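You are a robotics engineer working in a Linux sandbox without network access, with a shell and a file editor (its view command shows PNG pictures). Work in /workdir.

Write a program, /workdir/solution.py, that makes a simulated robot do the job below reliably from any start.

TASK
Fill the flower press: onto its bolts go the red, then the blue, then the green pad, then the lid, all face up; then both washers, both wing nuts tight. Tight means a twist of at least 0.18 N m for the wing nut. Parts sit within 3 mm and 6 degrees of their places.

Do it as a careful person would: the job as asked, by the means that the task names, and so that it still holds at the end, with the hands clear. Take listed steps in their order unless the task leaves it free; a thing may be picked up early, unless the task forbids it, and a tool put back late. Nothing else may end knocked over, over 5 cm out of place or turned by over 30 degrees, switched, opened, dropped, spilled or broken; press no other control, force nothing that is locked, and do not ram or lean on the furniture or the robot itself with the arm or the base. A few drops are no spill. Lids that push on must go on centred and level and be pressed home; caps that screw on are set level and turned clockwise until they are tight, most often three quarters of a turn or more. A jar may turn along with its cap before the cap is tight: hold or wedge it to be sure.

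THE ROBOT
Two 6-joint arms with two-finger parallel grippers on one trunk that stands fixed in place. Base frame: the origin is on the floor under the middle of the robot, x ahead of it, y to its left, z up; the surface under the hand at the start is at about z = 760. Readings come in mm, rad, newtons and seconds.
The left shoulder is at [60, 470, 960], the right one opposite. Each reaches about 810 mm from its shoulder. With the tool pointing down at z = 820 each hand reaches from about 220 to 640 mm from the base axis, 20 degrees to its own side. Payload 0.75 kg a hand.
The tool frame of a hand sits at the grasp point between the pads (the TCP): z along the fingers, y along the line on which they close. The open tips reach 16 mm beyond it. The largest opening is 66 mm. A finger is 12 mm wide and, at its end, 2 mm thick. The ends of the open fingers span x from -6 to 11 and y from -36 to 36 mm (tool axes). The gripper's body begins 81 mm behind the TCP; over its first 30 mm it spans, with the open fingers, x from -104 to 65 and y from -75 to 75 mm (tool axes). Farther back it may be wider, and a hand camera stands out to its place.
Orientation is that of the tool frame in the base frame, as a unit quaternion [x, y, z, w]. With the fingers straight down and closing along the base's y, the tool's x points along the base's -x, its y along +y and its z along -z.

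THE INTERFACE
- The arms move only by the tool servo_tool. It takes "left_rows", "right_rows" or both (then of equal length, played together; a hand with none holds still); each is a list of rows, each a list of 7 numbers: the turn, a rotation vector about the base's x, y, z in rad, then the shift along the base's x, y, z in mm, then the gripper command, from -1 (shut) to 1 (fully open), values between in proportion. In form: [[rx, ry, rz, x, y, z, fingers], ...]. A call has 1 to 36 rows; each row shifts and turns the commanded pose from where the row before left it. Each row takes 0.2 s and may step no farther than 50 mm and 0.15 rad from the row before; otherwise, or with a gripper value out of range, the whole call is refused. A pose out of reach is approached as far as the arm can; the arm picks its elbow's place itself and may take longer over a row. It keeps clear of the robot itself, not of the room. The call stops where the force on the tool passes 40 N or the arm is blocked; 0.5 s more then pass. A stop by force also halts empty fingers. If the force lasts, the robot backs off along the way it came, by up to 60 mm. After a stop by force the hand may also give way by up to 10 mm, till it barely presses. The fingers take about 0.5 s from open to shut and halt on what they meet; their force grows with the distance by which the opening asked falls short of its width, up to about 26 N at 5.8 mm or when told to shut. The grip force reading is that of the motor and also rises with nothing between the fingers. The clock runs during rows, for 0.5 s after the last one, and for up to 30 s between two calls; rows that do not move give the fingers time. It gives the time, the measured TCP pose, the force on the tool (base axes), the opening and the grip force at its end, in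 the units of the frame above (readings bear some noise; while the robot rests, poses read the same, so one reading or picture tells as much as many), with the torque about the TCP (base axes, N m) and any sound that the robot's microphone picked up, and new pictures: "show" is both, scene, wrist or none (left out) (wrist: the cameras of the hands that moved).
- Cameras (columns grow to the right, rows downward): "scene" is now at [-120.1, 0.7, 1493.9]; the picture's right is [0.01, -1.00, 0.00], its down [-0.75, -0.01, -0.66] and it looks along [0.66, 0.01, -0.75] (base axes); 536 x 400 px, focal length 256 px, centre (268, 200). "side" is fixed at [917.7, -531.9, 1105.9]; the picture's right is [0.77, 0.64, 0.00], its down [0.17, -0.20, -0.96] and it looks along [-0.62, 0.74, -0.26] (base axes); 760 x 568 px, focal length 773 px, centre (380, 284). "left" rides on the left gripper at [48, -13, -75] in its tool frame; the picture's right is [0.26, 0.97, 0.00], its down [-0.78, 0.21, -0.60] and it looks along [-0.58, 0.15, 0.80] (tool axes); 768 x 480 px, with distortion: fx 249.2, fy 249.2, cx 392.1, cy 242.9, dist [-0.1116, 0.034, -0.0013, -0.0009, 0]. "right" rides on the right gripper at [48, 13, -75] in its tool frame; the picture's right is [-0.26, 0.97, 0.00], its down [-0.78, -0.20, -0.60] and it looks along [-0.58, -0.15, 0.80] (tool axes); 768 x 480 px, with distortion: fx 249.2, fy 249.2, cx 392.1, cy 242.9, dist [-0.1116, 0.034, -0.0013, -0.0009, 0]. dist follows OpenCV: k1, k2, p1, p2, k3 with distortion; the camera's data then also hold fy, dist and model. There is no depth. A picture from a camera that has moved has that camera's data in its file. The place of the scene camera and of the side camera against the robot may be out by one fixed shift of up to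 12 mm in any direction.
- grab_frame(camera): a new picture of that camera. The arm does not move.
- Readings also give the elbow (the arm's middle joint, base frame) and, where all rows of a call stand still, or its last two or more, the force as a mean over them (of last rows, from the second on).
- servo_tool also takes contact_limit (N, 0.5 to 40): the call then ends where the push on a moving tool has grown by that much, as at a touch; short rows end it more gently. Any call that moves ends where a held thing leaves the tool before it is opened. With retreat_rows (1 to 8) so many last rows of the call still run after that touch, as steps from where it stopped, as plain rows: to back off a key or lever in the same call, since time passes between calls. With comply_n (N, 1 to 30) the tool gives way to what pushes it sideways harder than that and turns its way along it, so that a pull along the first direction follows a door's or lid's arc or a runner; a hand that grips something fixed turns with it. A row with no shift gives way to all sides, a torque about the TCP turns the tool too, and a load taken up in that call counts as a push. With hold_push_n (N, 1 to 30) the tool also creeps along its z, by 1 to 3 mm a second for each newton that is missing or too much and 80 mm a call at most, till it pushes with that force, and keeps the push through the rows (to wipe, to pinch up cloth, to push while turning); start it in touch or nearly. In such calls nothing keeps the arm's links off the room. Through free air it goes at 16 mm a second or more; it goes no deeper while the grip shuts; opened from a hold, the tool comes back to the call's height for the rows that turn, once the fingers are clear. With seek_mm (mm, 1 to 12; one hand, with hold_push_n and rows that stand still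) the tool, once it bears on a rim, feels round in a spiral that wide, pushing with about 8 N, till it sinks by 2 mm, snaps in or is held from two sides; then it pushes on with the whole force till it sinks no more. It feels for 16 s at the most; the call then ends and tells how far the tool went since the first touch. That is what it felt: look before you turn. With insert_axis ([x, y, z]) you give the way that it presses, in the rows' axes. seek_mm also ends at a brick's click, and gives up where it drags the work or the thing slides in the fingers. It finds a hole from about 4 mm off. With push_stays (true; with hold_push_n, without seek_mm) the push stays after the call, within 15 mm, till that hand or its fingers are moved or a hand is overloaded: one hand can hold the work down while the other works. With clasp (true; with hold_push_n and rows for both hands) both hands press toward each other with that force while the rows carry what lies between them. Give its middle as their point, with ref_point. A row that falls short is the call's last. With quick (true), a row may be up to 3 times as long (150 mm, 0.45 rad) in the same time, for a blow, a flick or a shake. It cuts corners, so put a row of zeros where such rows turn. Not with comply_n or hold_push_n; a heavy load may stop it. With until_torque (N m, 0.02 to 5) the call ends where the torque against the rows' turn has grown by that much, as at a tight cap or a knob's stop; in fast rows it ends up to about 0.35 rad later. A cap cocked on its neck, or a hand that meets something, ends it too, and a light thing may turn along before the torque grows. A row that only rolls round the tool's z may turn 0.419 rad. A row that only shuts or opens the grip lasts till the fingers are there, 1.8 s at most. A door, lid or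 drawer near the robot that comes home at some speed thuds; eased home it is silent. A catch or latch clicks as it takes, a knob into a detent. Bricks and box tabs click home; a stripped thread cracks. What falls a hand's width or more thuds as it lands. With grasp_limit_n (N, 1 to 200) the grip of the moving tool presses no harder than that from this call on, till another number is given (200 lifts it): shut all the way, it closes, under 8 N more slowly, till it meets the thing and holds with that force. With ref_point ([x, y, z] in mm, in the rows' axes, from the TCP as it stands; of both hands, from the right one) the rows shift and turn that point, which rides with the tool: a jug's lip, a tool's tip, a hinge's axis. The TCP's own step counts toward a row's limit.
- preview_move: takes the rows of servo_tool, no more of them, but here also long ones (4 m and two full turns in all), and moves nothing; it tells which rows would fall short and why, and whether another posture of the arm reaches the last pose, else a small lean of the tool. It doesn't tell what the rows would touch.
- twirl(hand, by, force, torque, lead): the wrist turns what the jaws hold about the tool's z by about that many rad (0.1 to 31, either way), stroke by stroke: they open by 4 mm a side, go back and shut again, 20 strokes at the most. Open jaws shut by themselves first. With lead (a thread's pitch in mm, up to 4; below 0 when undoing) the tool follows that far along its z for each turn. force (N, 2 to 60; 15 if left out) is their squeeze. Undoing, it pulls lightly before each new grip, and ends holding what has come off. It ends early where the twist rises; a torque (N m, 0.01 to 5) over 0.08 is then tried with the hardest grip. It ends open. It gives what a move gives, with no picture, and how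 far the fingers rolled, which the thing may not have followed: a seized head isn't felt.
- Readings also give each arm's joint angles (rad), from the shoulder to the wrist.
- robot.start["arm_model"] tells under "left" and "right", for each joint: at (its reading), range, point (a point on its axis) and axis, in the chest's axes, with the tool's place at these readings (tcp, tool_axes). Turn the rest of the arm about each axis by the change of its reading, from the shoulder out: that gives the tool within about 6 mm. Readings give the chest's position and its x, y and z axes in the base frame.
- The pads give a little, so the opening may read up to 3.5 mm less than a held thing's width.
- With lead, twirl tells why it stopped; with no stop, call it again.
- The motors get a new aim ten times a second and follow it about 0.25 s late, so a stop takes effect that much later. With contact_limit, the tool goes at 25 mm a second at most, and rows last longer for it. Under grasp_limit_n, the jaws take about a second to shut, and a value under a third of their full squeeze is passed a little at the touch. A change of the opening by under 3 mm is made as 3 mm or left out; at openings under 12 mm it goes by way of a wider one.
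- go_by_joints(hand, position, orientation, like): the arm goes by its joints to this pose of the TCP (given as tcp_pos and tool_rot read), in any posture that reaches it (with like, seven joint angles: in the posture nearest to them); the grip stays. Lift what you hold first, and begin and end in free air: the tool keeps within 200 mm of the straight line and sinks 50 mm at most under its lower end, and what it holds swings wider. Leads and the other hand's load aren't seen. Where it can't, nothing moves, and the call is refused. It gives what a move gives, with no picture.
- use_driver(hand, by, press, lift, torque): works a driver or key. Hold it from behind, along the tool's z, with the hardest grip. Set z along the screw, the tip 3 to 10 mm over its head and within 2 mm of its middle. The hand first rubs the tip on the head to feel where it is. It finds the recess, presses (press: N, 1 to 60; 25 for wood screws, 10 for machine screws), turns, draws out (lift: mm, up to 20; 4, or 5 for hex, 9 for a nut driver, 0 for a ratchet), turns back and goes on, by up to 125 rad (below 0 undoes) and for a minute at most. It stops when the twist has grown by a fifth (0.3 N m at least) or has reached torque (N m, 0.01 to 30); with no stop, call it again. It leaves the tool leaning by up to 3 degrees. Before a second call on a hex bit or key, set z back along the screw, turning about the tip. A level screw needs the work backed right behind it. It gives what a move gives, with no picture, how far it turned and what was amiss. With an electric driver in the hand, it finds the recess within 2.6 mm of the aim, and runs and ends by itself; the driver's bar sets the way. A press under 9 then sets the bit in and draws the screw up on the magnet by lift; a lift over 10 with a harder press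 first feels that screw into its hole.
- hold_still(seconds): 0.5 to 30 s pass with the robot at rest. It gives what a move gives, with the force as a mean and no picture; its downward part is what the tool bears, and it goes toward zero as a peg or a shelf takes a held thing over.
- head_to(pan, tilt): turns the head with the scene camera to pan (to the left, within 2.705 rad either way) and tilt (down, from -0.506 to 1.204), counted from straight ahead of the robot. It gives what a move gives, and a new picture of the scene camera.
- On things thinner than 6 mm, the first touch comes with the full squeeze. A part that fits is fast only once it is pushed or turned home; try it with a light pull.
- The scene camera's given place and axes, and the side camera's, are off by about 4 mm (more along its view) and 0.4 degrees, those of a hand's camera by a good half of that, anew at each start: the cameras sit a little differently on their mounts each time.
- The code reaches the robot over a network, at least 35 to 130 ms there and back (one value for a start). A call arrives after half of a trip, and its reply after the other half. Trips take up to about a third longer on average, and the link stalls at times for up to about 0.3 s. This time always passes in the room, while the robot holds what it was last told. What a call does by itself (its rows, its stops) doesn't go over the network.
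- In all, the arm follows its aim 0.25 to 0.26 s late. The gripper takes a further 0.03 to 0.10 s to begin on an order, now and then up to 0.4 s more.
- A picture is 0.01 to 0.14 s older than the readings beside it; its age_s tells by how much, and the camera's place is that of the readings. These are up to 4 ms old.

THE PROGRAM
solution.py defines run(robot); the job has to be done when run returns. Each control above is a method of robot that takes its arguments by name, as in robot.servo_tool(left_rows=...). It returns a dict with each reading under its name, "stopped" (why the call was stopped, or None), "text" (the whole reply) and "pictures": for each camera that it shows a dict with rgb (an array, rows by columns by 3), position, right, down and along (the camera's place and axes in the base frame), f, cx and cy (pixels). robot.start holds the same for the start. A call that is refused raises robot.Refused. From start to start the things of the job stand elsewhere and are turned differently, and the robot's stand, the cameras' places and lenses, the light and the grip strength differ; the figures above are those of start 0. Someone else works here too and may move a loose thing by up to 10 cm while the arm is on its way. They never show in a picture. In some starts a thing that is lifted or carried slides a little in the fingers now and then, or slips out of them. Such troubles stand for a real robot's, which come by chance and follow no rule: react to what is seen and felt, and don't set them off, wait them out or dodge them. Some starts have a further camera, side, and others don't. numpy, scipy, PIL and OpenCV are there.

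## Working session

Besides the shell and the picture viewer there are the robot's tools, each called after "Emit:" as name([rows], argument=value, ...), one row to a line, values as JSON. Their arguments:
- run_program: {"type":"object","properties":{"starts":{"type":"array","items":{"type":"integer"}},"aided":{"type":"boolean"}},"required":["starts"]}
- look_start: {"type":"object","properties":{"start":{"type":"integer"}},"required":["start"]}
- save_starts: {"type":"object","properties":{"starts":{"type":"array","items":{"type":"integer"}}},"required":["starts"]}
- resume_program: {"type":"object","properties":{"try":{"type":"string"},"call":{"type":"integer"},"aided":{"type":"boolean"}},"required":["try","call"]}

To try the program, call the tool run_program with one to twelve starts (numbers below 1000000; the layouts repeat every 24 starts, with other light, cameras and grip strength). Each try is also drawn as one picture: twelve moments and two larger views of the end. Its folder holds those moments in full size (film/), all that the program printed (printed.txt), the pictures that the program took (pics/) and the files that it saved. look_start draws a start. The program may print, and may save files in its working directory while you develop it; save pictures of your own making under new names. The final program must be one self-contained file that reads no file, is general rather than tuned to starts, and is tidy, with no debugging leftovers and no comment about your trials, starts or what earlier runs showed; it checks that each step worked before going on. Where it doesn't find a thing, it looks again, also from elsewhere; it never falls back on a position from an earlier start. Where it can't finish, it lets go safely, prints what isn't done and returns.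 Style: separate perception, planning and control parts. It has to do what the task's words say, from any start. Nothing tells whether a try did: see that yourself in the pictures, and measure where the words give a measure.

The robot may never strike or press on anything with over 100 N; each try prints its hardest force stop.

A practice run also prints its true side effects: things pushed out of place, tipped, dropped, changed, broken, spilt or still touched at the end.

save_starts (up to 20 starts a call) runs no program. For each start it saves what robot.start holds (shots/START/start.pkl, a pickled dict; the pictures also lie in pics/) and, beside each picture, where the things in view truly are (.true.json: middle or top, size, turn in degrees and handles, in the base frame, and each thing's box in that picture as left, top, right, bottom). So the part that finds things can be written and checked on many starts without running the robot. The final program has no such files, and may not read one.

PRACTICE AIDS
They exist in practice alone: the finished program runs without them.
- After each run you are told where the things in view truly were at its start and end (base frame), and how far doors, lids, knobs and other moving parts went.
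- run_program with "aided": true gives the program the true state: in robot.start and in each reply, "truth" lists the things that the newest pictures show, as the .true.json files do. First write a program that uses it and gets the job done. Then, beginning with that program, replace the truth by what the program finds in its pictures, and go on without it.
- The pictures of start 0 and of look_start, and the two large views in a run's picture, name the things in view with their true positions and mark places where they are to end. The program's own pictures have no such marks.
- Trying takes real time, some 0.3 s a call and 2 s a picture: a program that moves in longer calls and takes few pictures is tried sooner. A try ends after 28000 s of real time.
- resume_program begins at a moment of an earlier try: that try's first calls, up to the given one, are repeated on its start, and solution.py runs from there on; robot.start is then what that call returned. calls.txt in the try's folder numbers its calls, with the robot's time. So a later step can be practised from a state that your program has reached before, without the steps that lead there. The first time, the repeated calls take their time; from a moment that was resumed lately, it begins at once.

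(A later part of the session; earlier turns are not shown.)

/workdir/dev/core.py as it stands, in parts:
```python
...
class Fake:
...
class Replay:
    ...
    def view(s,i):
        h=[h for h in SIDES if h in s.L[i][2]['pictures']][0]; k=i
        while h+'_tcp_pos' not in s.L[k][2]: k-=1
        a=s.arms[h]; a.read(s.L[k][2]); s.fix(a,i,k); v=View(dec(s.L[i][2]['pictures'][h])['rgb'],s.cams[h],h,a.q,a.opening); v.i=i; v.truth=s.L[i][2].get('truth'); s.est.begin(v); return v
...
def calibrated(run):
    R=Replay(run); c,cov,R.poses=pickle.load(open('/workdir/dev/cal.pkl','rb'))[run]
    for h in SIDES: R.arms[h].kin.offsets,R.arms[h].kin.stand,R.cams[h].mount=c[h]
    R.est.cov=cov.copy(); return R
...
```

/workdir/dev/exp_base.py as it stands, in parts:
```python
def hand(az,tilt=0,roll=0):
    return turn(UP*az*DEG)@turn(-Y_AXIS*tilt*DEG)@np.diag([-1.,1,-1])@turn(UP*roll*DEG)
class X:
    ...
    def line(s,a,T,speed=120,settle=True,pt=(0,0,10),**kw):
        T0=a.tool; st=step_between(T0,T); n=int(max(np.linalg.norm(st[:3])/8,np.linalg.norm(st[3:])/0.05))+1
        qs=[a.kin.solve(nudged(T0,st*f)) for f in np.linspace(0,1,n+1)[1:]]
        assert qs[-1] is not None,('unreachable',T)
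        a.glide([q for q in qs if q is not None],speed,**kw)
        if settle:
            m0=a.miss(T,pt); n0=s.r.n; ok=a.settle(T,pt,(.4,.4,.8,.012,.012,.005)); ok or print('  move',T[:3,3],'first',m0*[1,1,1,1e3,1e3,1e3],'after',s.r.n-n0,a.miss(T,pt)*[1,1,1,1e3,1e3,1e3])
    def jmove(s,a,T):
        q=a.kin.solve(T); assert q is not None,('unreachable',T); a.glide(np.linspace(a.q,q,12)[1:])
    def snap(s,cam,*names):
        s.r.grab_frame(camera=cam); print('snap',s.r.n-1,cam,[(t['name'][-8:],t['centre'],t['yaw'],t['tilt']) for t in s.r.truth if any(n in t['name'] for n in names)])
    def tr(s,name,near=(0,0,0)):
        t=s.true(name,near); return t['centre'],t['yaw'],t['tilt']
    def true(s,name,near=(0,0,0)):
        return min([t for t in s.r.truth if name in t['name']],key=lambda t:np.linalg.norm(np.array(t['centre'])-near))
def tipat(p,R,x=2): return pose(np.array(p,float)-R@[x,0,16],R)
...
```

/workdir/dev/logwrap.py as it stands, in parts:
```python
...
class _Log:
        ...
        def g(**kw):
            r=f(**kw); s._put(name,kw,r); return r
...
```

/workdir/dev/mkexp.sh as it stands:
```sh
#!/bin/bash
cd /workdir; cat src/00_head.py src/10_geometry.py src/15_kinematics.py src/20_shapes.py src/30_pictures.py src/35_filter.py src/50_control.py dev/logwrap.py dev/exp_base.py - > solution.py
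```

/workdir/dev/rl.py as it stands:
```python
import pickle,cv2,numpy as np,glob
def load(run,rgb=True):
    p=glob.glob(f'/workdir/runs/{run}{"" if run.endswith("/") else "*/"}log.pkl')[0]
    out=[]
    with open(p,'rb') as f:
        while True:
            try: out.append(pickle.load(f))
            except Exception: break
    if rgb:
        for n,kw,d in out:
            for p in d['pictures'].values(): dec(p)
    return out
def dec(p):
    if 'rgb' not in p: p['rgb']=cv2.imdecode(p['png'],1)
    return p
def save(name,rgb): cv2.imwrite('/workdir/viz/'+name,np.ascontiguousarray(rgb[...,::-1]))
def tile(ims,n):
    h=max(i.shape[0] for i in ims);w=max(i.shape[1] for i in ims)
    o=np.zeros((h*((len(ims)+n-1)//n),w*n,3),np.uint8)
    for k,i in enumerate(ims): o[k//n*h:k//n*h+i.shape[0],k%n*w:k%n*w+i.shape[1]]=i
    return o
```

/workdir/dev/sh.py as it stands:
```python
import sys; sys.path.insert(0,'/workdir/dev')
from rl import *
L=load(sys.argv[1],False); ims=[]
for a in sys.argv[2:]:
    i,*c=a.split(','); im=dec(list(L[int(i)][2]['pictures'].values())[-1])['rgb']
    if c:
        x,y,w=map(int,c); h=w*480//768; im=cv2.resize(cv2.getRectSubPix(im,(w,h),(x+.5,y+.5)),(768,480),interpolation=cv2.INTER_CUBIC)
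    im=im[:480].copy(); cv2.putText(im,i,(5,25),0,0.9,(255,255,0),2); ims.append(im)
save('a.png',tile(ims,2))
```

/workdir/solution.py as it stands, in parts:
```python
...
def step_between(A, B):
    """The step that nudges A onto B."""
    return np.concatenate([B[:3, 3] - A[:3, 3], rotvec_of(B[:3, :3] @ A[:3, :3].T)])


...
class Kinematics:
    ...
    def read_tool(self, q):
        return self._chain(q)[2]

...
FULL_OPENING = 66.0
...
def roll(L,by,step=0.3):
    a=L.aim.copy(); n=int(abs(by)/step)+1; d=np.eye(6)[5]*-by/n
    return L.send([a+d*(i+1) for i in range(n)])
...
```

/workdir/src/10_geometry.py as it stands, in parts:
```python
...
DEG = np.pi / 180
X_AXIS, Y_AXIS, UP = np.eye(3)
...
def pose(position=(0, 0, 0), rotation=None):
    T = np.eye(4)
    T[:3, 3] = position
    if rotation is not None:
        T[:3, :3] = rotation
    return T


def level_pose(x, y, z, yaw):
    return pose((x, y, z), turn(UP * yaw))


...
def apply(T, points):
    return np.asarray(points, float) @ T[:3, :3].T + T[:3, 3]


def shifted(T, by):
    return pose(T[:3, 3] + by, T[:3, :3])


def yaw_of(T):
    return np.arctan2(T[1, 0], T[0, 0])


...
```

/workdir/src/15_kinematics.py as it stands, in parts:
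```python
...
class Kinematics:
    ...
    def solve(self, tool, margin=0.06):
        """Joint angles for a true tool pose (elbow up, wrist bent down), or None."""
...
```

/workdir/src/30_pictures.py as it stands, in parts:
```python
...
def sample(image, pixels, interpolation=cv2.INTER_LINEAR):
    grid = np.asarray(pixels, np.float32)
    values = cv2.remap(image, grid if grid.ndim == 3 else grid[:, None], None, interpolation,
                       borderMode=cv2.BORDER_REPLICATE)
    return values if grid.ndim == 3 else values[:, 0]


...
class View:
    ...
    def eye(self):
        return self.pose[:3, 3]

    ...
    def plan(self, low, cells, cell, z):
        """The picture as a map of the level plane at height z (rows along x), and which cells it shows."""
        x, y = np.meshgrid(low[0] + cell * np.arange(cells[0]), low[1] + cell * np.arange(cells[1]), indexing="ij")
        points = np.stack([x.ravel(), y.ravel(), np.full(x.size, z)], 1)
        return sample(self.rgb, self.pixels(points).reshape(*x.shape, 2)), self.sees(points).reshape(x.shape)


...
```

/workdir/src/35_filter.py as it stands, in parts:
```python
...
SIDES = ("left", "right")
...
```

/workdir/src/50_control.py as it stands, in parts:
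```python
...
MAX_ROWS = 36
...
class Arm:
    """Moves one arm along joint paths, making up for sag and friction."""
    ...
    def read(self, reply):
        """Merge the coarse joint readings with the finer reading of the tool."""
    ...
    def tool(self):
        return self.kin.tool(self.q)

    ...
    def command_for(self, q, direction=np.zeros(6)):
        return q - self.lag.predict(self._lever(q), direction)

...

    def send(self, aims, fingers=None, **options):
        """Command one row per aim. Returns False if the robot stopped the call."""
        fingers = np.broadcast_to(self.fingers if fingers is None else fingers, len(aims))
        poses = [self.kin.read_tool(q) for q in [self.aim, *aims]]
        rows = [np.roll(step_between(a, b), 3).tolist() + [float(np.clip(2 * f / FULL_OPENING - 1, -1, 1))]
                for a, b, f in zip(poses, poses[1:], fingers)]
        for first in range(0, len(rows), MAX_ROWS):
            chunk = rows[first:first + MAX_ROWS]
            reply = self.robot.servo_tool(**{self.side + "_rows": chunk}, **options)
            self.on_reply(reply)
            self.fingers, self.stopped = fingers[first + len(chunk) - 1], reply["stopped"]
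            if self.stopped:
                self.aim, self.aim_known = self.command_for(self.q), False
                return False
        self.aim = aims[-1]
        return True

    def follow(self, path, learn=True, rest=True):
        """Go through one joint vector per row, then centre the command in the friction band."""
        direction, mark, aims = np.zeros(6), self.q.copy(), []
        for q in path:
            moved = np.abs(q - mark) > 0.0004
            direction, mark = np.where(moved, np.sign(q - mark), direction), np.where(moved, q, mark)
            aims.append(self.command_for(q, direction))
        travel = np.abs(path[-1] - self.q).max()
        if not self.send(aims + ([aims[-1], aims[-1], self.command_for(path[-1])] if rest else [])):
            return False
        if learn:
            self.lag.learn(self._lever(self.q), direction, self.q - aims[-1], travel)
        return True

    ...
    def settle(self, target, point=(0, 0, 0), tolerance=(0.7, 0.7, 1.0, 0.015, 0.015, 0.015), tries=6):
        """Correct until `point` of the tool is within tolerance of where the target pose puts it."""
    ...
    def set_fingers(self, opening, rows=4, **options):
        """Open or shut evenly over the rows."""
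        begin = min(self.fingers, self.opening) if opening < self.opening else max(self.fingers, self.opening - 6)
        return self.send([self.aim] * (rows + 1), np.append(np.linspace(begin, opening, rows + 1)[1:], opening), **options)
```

View /workdir/viz/a.png

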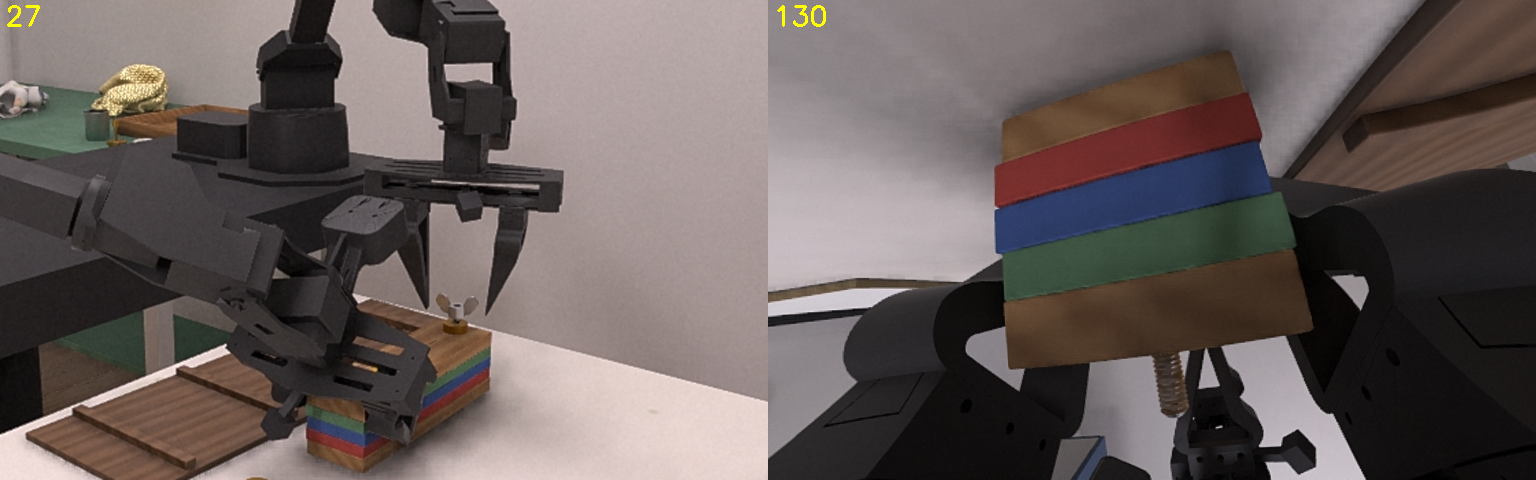

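```bash
cd /workdir
bash dev/mkexp.sh <<'E'
def arc(L,c,z0,z1,a0,a1,n):
    return [L.kin.solve(tipat((*c,z0+(z1-z0)*f),hand(a0+(a1-a0)*f),2)) for f in np.linspace(0,1,n+1)[1:]]
def run(robot):
    x=X(robot); L=x.L; L.fingers=46; A=x.R
    z=825.5+2.5; c=(497.2,154.1); a0=22
    x.jmove(L,tipat((470,220,z+60),hand(a0),0))
    B=level_pose(499.6,80.3,760,-88*DEG)
    R=hand(92,35); G=pose(apply(B,(50,0,7))-R@[3,0,13],R)
    x.jmove(A,shifted(G,UP*130)); x.snap('right','base'); x.line(A,shifted(G,UP*62)); x.snap('right'); x.line(A,G,40); A.set_fingers(0,6); print('held',A.opening,A.q)
    A.send([A.command_for(A.kin.solve(shifted(A.tool,-UP*d))) for d in (3,6,9)]); x.snap('side','base'); print(A.force)
    x.jmove(L,tipat((*c,z+30),hand(a0),2)); x.snap('left')
    for k in range(16):
        x.line(L,tipat((*c,z),hand(a0),2),40,settle=False); L.settle(tipat((*c,z),hand(a0),2),(2,0,14),(1,1,1.2,.02,.02,.05),3); x.r.grab_frame(camera='left')
        L.set_fingers(0,5); p0=L.tool[:3,3]; m=1 if k<10 else 6; out=[]
        for j in range(m):
            L.follow(arc(L,c,z-.5,z-1,a0-180*j/m,a0-180*(j+1)/m,24//m),learn=False,rest=False)
            x.r.grab_frame(camera='scene'); out+=[(round(L.torque[2]*100),x.tr('nut',(500,150,830))[1],L.opening)]
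        print(k,p0,L.tool[:3,3],L.force,out,x.tr('nut',(500,150,830))[0],x.tr('base'))
        if L.torque[2]>0.8 or abs(x.true('base')['yaw']+88)>8: break
        L.set_fingers(46,3); z-=.5*(k<11); L.follow(arc(L,c,z,z,a0-180,a0,22),learn=False)
    x.snap('side','base','nut'); x.snap('right')
E
```

```text
(no output)
```

Emit:
resume_program(try="015_start0", call=362, aided=true)

```text
start 0: the program crashed; ended at 619 s after 30 calls; force stops 0; side effects: press base is still touched; press poppy is still touched; picture: runs/021_start0/film.png
truly, at the start (base frame, mm): flower press base middle [499.0, 78.0, 794.0], turned -88.0 degrees; poppy pad middle [334.0, -28.0, 777.0], turned -92.0 degrees; cornflower pad middle [419.0, 183.0, 777.0], turned -92.0 degrees; blotter pad middle [341.0, 186.0, 777.0], turned -92.0 degrees; flower press lid middle [412.0, -31.0, 779.0], turned -92.0 degrees; thick washer middle [511.0, 203.0, 763.0], turned 162.0 degrees; thick washer middle [487.0, -73.0, 763.0], turned 23.0 degrees; wing nut middle [626.0, 215.0, 766.0], turned 102.0 degrees; wing nut middle [445.0, -202.0, 766.0], turned 110.0 degrees; drying board middle [377.0, 77.0, 766.0], turned -92.0 degrees
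truly, at the end (base frame, mm): flower press base middle [501.0, 81.0, 794.0], turned -88.0 degrees; poppy pad middle [501.0, 80.0, 779.0], turned -88.0 degrees; cornflower pad middle [501.0, 81.0, 787.0], turned -87.0 degrees; blotter pad middle [500.0, 81.0, 796.0], turned -88.0 degrees; flower press lid middle [500.0, 81.0, 807.0], turned -88.0 degrees; thick washer middle [498.0, 155.0, 816.0], turned 157.0 degrees; thick washer middle [487.0, -73.0, 763.0], turned 23.0 degrees; wing nut middle [498.0, 155.0, 834.0], turned -157.0 degrees; wing nut middle [445.0, -202.0, 766.0], turned 110.0 degrees; drying board middle [377.0, 77.0, 766.0], turned -92.0 degrees; large paper block middle [805.0, -65.0, 765.0], turned -87.0 degrees; sketch block middle [825.0, 140.0, 764.0], turned -95.0 degrees; sketchbook cover middle [749.0, -290.0, 762.0], turned to 180.0 degrees (shut 0.0, open 180.0)
truly, parts that move: sketchbook cover turns from 0 (shut) to 180 (open) degrees: 180 at the start, 180 to 180 on the way, 180 at the end
snap 5 right [('ess base', [499.0, 80.0, 794.0], -88.0, 0)]
  move [501.5  25.3 841.4] first [ 0.4  0.8  0.4  0.8 -3.6  5.2] after 6 [-1.  -0.2 -1.  -4.   5.9  3.8]
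snap 13 right []
held 49.6 [ 0.7  1.1  0.7  0.6  0.9 -1.2]
snap 20 side [('ess base', [500.0, 80.0, 794.0], -88.0, 0)]
[-7.4 -6.6  3. ]
snap 22 left []
0 [499.8 154.8 845.7] [496.9 154.1 845.6] [ 6.2 -2.3 -1.6] [(2, -157.0, 11.9)] [498.0, 155.0, 834.0] ([501.0, 81.0, 794.0], -88.0, 0)
Traceback (most recent call last):
  File "solution.py", line 1088, in run
    L.set_fingers(46,3); z-=.5*(k<11); L.follow(arc(L,c,z,z,a0-180,a0,22),learn=False)
                                       ~~~~~~~~^^^^^^^^^^^^^^^^^^^^^^^^^^^^^^^^^^^^^^^
  File "solution.py", line 951, in follow
    if not self.send(aims + ([aims[-1], aims[-1], self.command_for(path[-1])] if rest else [])):
           ~~~~~~~~~^^^^^^^^^^^^^^^^^^^^^^^^^^^^^^^^^^^^^^^^^^^^^^^^^^^^^^^^^^^^^^^^^^^^^^^^^^^
  File "solution.py", line 934, in send
    reply = self.robot.servo_tool(**{self.side + "_rows": chunk}, **options)
  File "solution.py", line 1022, in g
    r=f(**kw); s._put(name,kw,r); return r
Refused: row 1 steps farther than a row can; nothing moved
```

```bash
cd /workdir; python3 - <<'E'
s=open('src/50_control.py').read()
a=s.index('    def send(self'); b=s.index('    def follow(self')
s=s[:a]+'''    def send(self, aims, fingers=None, **options):
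        """Command one row per aim, or several for a long step. Returns False if the robot stopped the call."""
        rows, last = [], self.kin.read_tool(self.aim)
        for aim, opening in zip(aims, np.broadcast_to(self.fingers if fingers is None else fingers, len(aims))):
            T = self.kin.read_tool(aim)
            step, last, self.fingers = step_between(last, T), T, opening
            pieces = int(max(np.linalg.norm(step[:3]) / 48, np.linalg.norm(step[3:]) / 0.148)) + 1
            rows += [np.roll(step / pieces, 3).tolist() + [float(np.clip(2 * opening / FULL_OPENING - 1, -1, 1))]] * pieces
        for first in range(0, len(rows), MAX_ROWS):
            reply = self.robot.servo_tool(**{self.side + "_rows": rows[first:first + MAX_ROWS]}, **options)
            self.on_reply(reply)
            self.stopped = reply["stopped"]
            if self.stopped:
                self.aim = self.q
                return False
        self.aim = aims[-1]
        return True

'''+s[b:]
open('src/50_control.py','w').write(s)
t=open('solution.py').read()
open('/tmp/e21.py','w').write(t[t.index('def arc(L,c'):])
E
bash dev/mkexp.sh < /tmp/e21.py
```

```text
(no output)
```

Emit:
resume_program(try="015_start0", call=362, aided=true)

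```text
start 0: the program ran to its end; ended at 940 s after 214 calls; force stops 0; side effects: press base is still touched; press poppy is still touched; picture: runs/022_start0/film.png
truly, at the start (base frame, mm): flower press base middle [499.0, 78.0, 794.0], turned -88.0 degrees; poppy pad middle [334.0, -28.0, 777.0], turned -92.0 degrees; cornflower pad middle [419.0, 183.0, 777.0], turned -92.0 degrees; blotter pad middle [341.0, 186.0, 777.0], turned -92.0 degrees; flower press lid middle [412.0, -31.0, 779.0], turned -92.0 degrees; thick washer middle [511.0, 203.0, 763.0], turned 162.0 degrees; thick washer middle [487.0, -73.0, 763.0], turned 23.0 degrees; wing nut middle [626.0, 215.0, 766.0], turned 102.0 degrees; wing nut middle [445.0, -202.0, 766.0], turned 110.0 degrees; drying board middle [377.0, 77.0, 766.0], turned -92.0 degrees
truly, at the end (base frame, mm): flower press base middle [508.0, 74.0, 797.0], turned -84.0 degrees; poppy pad middle [509.0, 73.0, 781.0], turned -84.0 degrees; cornflower pad middle [509.0, 75.0, 790.0], turned -84.0 degrees; blotter pad middle [507.0, 75.0, 799.0], turned -84.0 degrees; flower press lid middle [507.0, 76.0, 809.0], turned -84.0 degrees; thick washer middle [499.0, 149.0, 817.0], turned 160.0 degrees; thick washer middle [487.0, -73.0, 763.0], turned 23.0 degrees; wing nut middle [499.0, 149.0, 829.0], turned -35.0 degrees; wing nut middle [445.0, -202.0, 766.0], turned 110.0 degrees; drying board middle [377.0, 77.0, 766.0], turned -92.0 degrees; large paper block middle [805.0, -65.0, 765.0], turned -87.0 degrees; sketch block middle [825.0, 140.0, 764.0], turned -95.0 degrees; sketchbook cover middle [749.0, -290.0, 762.0], turned to 180.0 degrees (shut 0.0, open 180.0)
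truly, parts that move: sketchbook cover turns from 0 (shut) to 180 (open) degrees: 180 at the start, 180 to 180 on the way, 180 at the end
42.9] [500.6 157.  843.4] [ 7.6 -2.9 -1.8] [(3, 37.0, 10.7)] [497.0, 156.0, 833.0] ([501.0, 82.0, 795.0], -87.0, 1)
6 [497.9 154.3 841.2] [499.5 157.5 842.1] [ 7.2 -3.3 -3.1] [(3, -141.0, 11.0)] [496.0, 156.0, 832.0] ([500.0, 82.0, 795.0], -87.0, 1)
7 [497.1 152.5 841.7] [501.6 159.  843. ] [ 8.9 -2.3 -2.5] [(3, 23.0, 2.9)] [494.0, 156.0, 832.0] ([499.0, 82.0, 795.0], -86.0, 2)
8 [497.  153.6 840.8] [500.  157.2 840.9] [ 7.8 -2.7 -3.2] [(6, -142.0, 11.0)] [496.0, 156.0, 831.0] ([501.0, 82.0, 795.0], -87.0, 1)
9 [498.  153.5 839. ] [499.8 157.3 840.2] [ 8.9 -2.4 -3. ] [(3, 38.0, 11.0)] [497.0, 156.0, 831.0] ([501.0, 82.0, 795.0], -87.0, 1)
10 [497.4 152.6 841. ] [501.9 159.5 841.6] [ 4.1  0.8 -3.1] [(4, -7.0, 2.6), (10, -36.0, 2.9), (4, -66.0, 2.9), (5, -95.0, 2.9), (6, -125.0, 2.9), (7, -156.0, 2.9)] [494.0, 156.0, 830.0] ([500.0, 82.0, 795.0], -86.0, 1)
11 [498.4 154.1 839.9] [499.3 156.  839.4] [ 5.8 -2.  -0.8] [(5, -164.0, 11.3), (9, 165.0, 11.3), (15, 136.0, 11.3), (46, 108.0, 11.3), (24, 77.0, 11.3), (30, 48.0, 11.3)] [499.0, 156.0, 829.0] ([503.0, 82.0, 795.0], -87.0, 0)
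STOP stopped in row 4 (left hand): the held thing left the tool; the commanded pose is now the measured one
12 [499.3 154.3 839.6] [503.7 160.8 844.5] [-0.7 -0.2  0.2] [(32, 25.0, 11.9), (40, -4.0, 12.2), (49, -32.0, 12.2), (125, -43.0, 20.0), (19, -43.0, 20.0), (0, -39.0, 0.0)] [496.0, 158.0, 829.0] ([500.0, 84.0, 796.0], -87.0, 2)
13 [504.7 151.  856.9] [501.  148.9 854.7] [ 5.2 -3.7 -0.9] [(-1, -40.0, 0.0), (2, -40.0, 0.0), (-1, -40.0, 0.0), (-1, -40.0, 0.0), (2, -40.0, 0.0), (1, -40.0, 0.0)] [503.0, 155.0, 829.0] ([504.0, 81.0, 795.0], -89.0, 1)
14 [503.3 152.4 853.1] [499.9 150.  848.3] [ 3.3 -1.6 -0.7] [(3, -41.0, 0.0), (5, -41.0, 0.0), (3, -41.0, 0.0), (-1, -41.0, 0.0), (-3, -41.0, 0.0), (-2, -40.0, 0.0)] [505.0, 154.0, 829.0] ([506.0, 79.0, 795.0], -89.0, 1)
STOP stopped in row 4 (left hand): the held thing left the tool; the commanded pose is now the measured one
15 [501.7 152.1 845.3] [499.1 149.5 852.9] [ 2.3 -2.9  3.1] [(-9, -37.0, 7.5), (8, -37.0, 2.3), (28, -37.0, 7.0), (15, -37.0, 10.1), (1, -37.0, 0.0), (2, -37.0, 0.0)] [492.0, 158.0, 828.0] ([497.0, 84.0, 795.0], -87.0, 0)
STOP stopped in row 13 (left hand): the arm was blocked (hand on the other arm); the commanded pose is now the measured one
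snap 213 side [('ess base', [508.0, 75.0, 797.0], -84.0, 3), ('wing nut', [499.0, 149.0, 829.0], -35.0, 3), ('wing nut', [445.0, -202.0, 766.0], 110.0, 90)]
snap 214 right []
```

```bash
cd /workdir; grep -E "^[0-5] " runs/022_start0/printed.txt; python3 - <<'E'
import sys; sys.path.insert(0,'dev')
from rl import *
L=load('022_start0/',False)
print([i for i,(n,k,d) in enumerate(L) if 'left' in d['pictures']])
E
python3 dev/sh.py 022_start0/ 20,440,290,560 213,440,290,560
```

```text
0 [499.  155.3 844.9] [496.3 154.4 844.5] [ 6.  -3.9 -1.4] [(5, -156.0, 11.9)] [498.0, 155.0, 834.0] ([501.0, 81.0, 795.0], -88.0, 0)
1 [499.  155.3 844.1] [497.9 154.6 844.5] [ 6.8 -3.3 -3.1] [(2, 24.0, 11.9)] [499.0, 155.0, 834.0] ([501.0, 81.0, 795.0], -88.0, 0)
2 [498.9 154.7 843.9] [499.3 155.9 844.5] [ 6.4 -1.4 -3. ] [(8, -155.0, 11.9)] [498.0, 155.0, 834.0] ([501.0, 81.0, 795.0], -88.0, 1)
3 [498.2 155.1 842.6] [499.4 156.5 843.1] [ 6.2 -2.4 -3.6] [(5, 26.0, 11.9)] [498.0, 156.0, 834.0] ([501.0, 82.0, 795.0], -88.0, 1)
4 [499.1 155.8 843.3] [499.6 156.5 843.7] [ 6.2 -1.4 -2.7] [(4, -154.0, 11.9)] [498.0, 156.0, 833.0] ([501.0, 82.0, 795.0], -88.0, 0)
5 [497.7 154.1 842.9] [500.6 157.  843.4] [ 7.6 -2.9 -1.8] [(3, 37.0, 10.7)] [497.0, 156.0, 833.0] ([501.0, 82.0, 795.0], -87.0, 1)
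[0, 18, 21, 29, 36, 44, 51, 58, 68, 77, 86, 93, 101, 120, 137, 157, 177, 197]Traceback (most recent call last):
  File "/workdir/dev/sh.py", line 5, in <module>
    i,*c=a.split(','); im=dec(list(L[int(i)][2]['pictures'].values())[-1])['rgb']
                              ~~~~~~~~~~~~~~~~~~~~~~~~~~~~~~~~~~~~~~~^^^^
IndexError: list index out of range
```

View /workdir/viz/a.png

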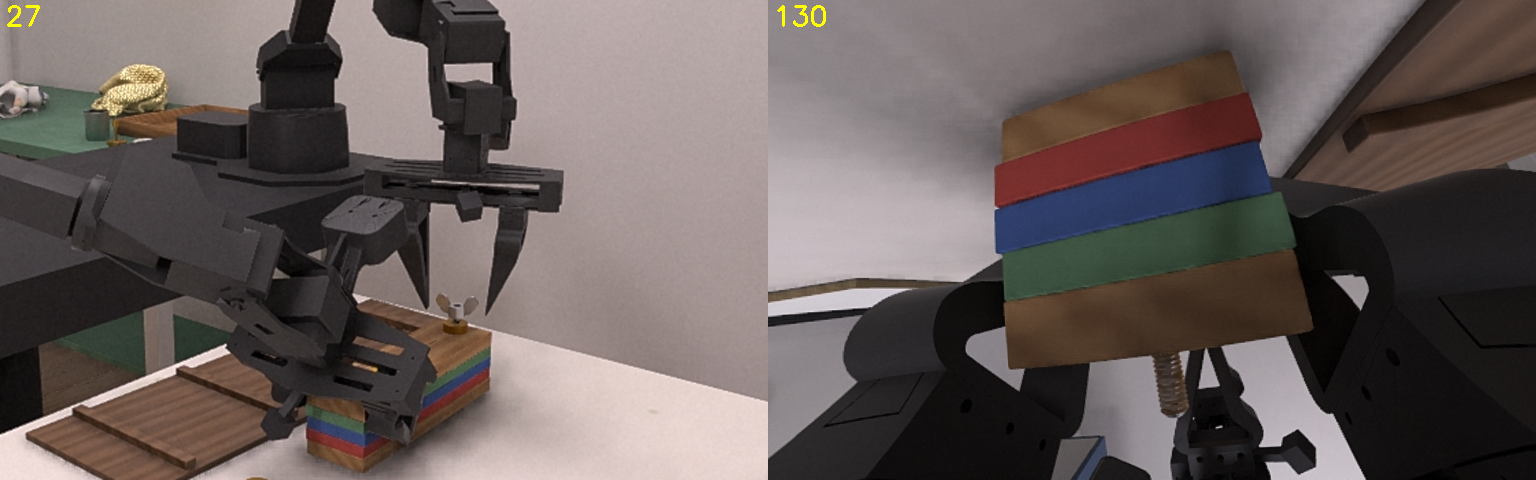

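```bash
cd /workdir; cat > /tmp/h1.py <<'E'
exec(open('/workdir/dev/core.py').read())
def proj(p,X):
    d=np.asarray(X,float)-p['position']; z=d@p['along']; return np.stack([p['cx']+p['f']*(d@p['right'])/z,p['cy']+p['f']*(d@p['down'])/z],-1)
def box(im,p,T,lo,hi,col,k):
    c=np.array(list(itertools.product(*zip(lo,hi)))); u=(proj(p,apply(T,c))*k).astype(int)
    for i in range(8):
        for b in (1,2,4):
            if not i&b: cv2.line(im,tuple(u[i].tolist()),tuple(u[i|b].tolist()),col,1,cv2.LINE_AA)
ims=[]
for run,i,crop in (('005_start0/',0,(0,0,540,460)),('019_start0/',27,(200,60,640,480)),('018_start0/',15,(330,60,640,480))):
    L=load(run,False); p=dec(L[i][2]['pictures']['side']); k=i
    while 'left_tcp_pos' not in L[k][2]: k-=1
    im=cv2.resize((255*(p['rgb']/255)**.6).astype(np.uint8),None,fx=1.6,fy=1.6,interpolation=cv2.INTER_CUBIC)
    for h in SIDES:
        T=pose(np.array(L[k][2][h+'_tcp_pos']),Rotation.from_quat(L[k][2][h+'_tool_rot']).as_matrix())
        a=Arm(Fake(L[0][2]),h,None); a.read(L[k][2]); a.kin.offsets=np.array([1.7,-0.7,3.9,1.3,28.5,-26.1] if h=='left' else [-4.6,-6.8,4.4,31.3,16.1,22.1])*1e-3; a.kin.stand=np.array([6.6,.5,.3] if h=='left' else [4.8,-3,-.7]); T=a.tool
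        s=-1 if h=='left' else 1
        box(im,p,T,(-38,-75,-110),(42,75,-81),(255,0,0),1.6); box(im,p,T,(40,s*14-13,-95),(65,s*14+13,-68),(0,255,0),1.6); box(im,p,T,(-104,-30,-170),(-35,30,-100),(0,0,255),1.6)
    box(im,p,np.eye(4),(-100,-560,850),(160,560,890),(255,255,0),1.6)
    x0,y0,x1,y1=[int(c*1.6) for c in crop]; ims.append(im[y0:y1,x0:x1][:672])
save('a.png',np.hstack(ims))
R=calibrated('005_start0/'); R.L=load('013_start0/',False)
R2=load('009_start0/',False); R.L=R2
for i,(n,k,d) in enumerate(R2):
    if 'left' in d['pictures'] and i>120: print(i,d['pictures']['left']['position'])
E
python3 /tmp/h1.py
```

```text
128 [399.   31.2 871.1]
137 [397.9  31.6 931.5]
143 [520.8 142.5 923.4]
150 [480.8 140.2 916.1]
155 [481.  140.1 901.9]
159 [480.6 140.2 942. ]
```

View /workdir/viz/a.png

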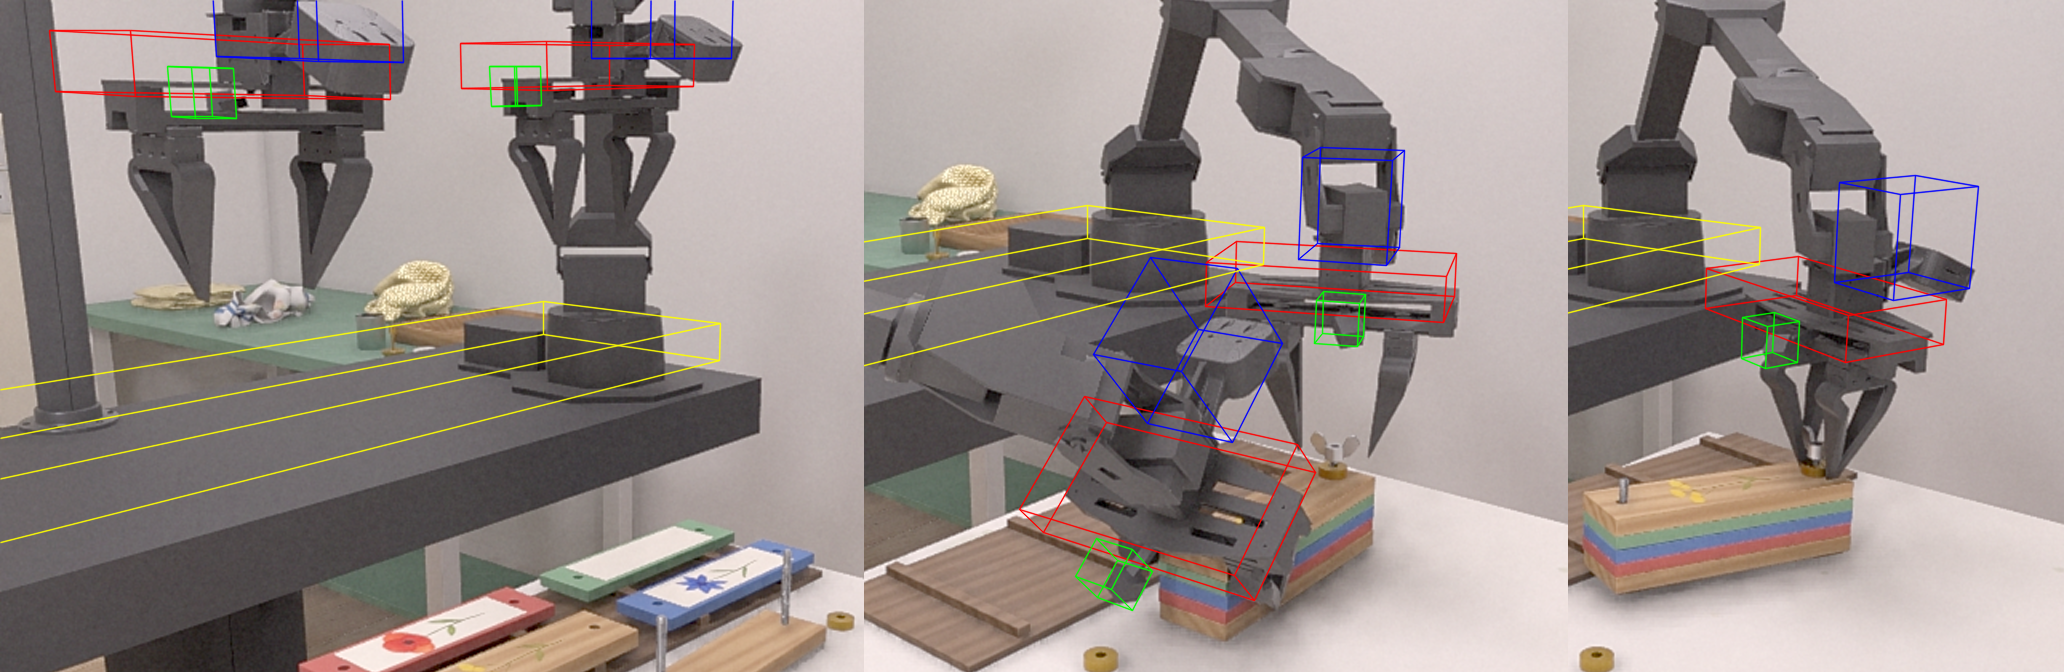

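```bash
cd /workdir; cat > /tmp/h2.py <<'E'
exec(open('/workdir/dev/core.py').read())
def proj(p,X):
    d=np.asarray(X,float)-p['position']; z=d@p['along']; return np.stack([p['cx']+p['f']*(d@p['right'])/z,p['cy']+p['f']*(d@p['down'])/z],-1)
def ray(p,u,v): return np.array(p['along'])+(u/1.6-p['cx'])/p['f']*np.array(p['right'])+(v/1.6-p['cy'])/p['f']*np.array(p['down'])
L=load('005_start0/',False); p=L[0][2]['pictures']['side']; o=np.array(p['position'])
print('bolt tip',proj(p,[495.9,152.1,828.6])*1.6,'seen 788,550')
r=ray(p,606,385); t=np.linalg.norm([60,470]-o[:2])/np.linalg.norm(r[:2]); z=(o+t*r)[2]; print(o+t*r)
for u,v in ((760,378),(0,602)): r=ray(p,u,v); print(o+r*(z-o[2])/r[2])
a=Arm(Fake(L[0][2]),'right',None); a.kin.offsets=np.array([-4.6,-6.8,4.4,31.3,16.1,22.1])*1e-3; a.kin.stand=np.array([4.8,-3,-.7])
for q in ((3,-33,16),(3,33,16),(3,-75,-81),(3,75,-81),(-104,0,-110)): print(q,proj(p,apply(a.tool,q))*1.6)
R=calibrated('005_start0/'); R.L=load('009_start0/',False)
ims=[]
for i in (137,159):
    v=R.view(i); rgb,sh=v.plan((280,-150),(200,460),1.,773); ims.append((rgb*sh[...,None]).clip(0,255).astype(np.uint8))
d=dec(load('022_start0/',False)[26][2]['pictures'].get('scene') or [x[2]['pictures']['scene'] for x in load('022_start0/',False) if 'scene' in x[2]['pictures']][1])
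B=level_pose(377,77,773,-92*DEG); g=np.stack(np.meshgrid(np.arange(-230,230),np.arange(-100,100)),-1); X=apply(B,np.dstack([g,0*g[...,0]]))
ims.append(sample(d['rgb'],proj(d,X)))
print({k:(v[:3,3],yaw_of(v)/DEG) for k,v in R.poses.items()})
save('a.png',cv2.resize(np.vstack(ims),None,fx=1.5,fy=1.5))
E
python3 /tmp/h2.py
```

```text
bolt tip [779.08 539.56] seen 788,550
[ 68.64 477.33 823.85]
[176.54 616.57 823.85]
[ 190.6  -234.65  823.85]
(3, -33, 16) [185.14 284.64]
(3, 33, 16) [290.26 273.43]
(3, -75, -81) [92.83 93.79]
(3, 75, -81) [345.04  97.64]
(-104, 0, -110) [353.04  38.31]
{'poppy pad': (array([333.84, -28.29, 773.03]), np.float64(-91.93426616936831)), 'cornflower pad': (array([419.2 , 183.31, 773.02]), np.float64(-91.95496648423129)), 'blotter pad': (array([340.97, 185.98, 772.94]), np.float64(-91.95613134474645)), 'flower press base': (array([499.,  78., 760.]), np.float64(-88.0))}
```

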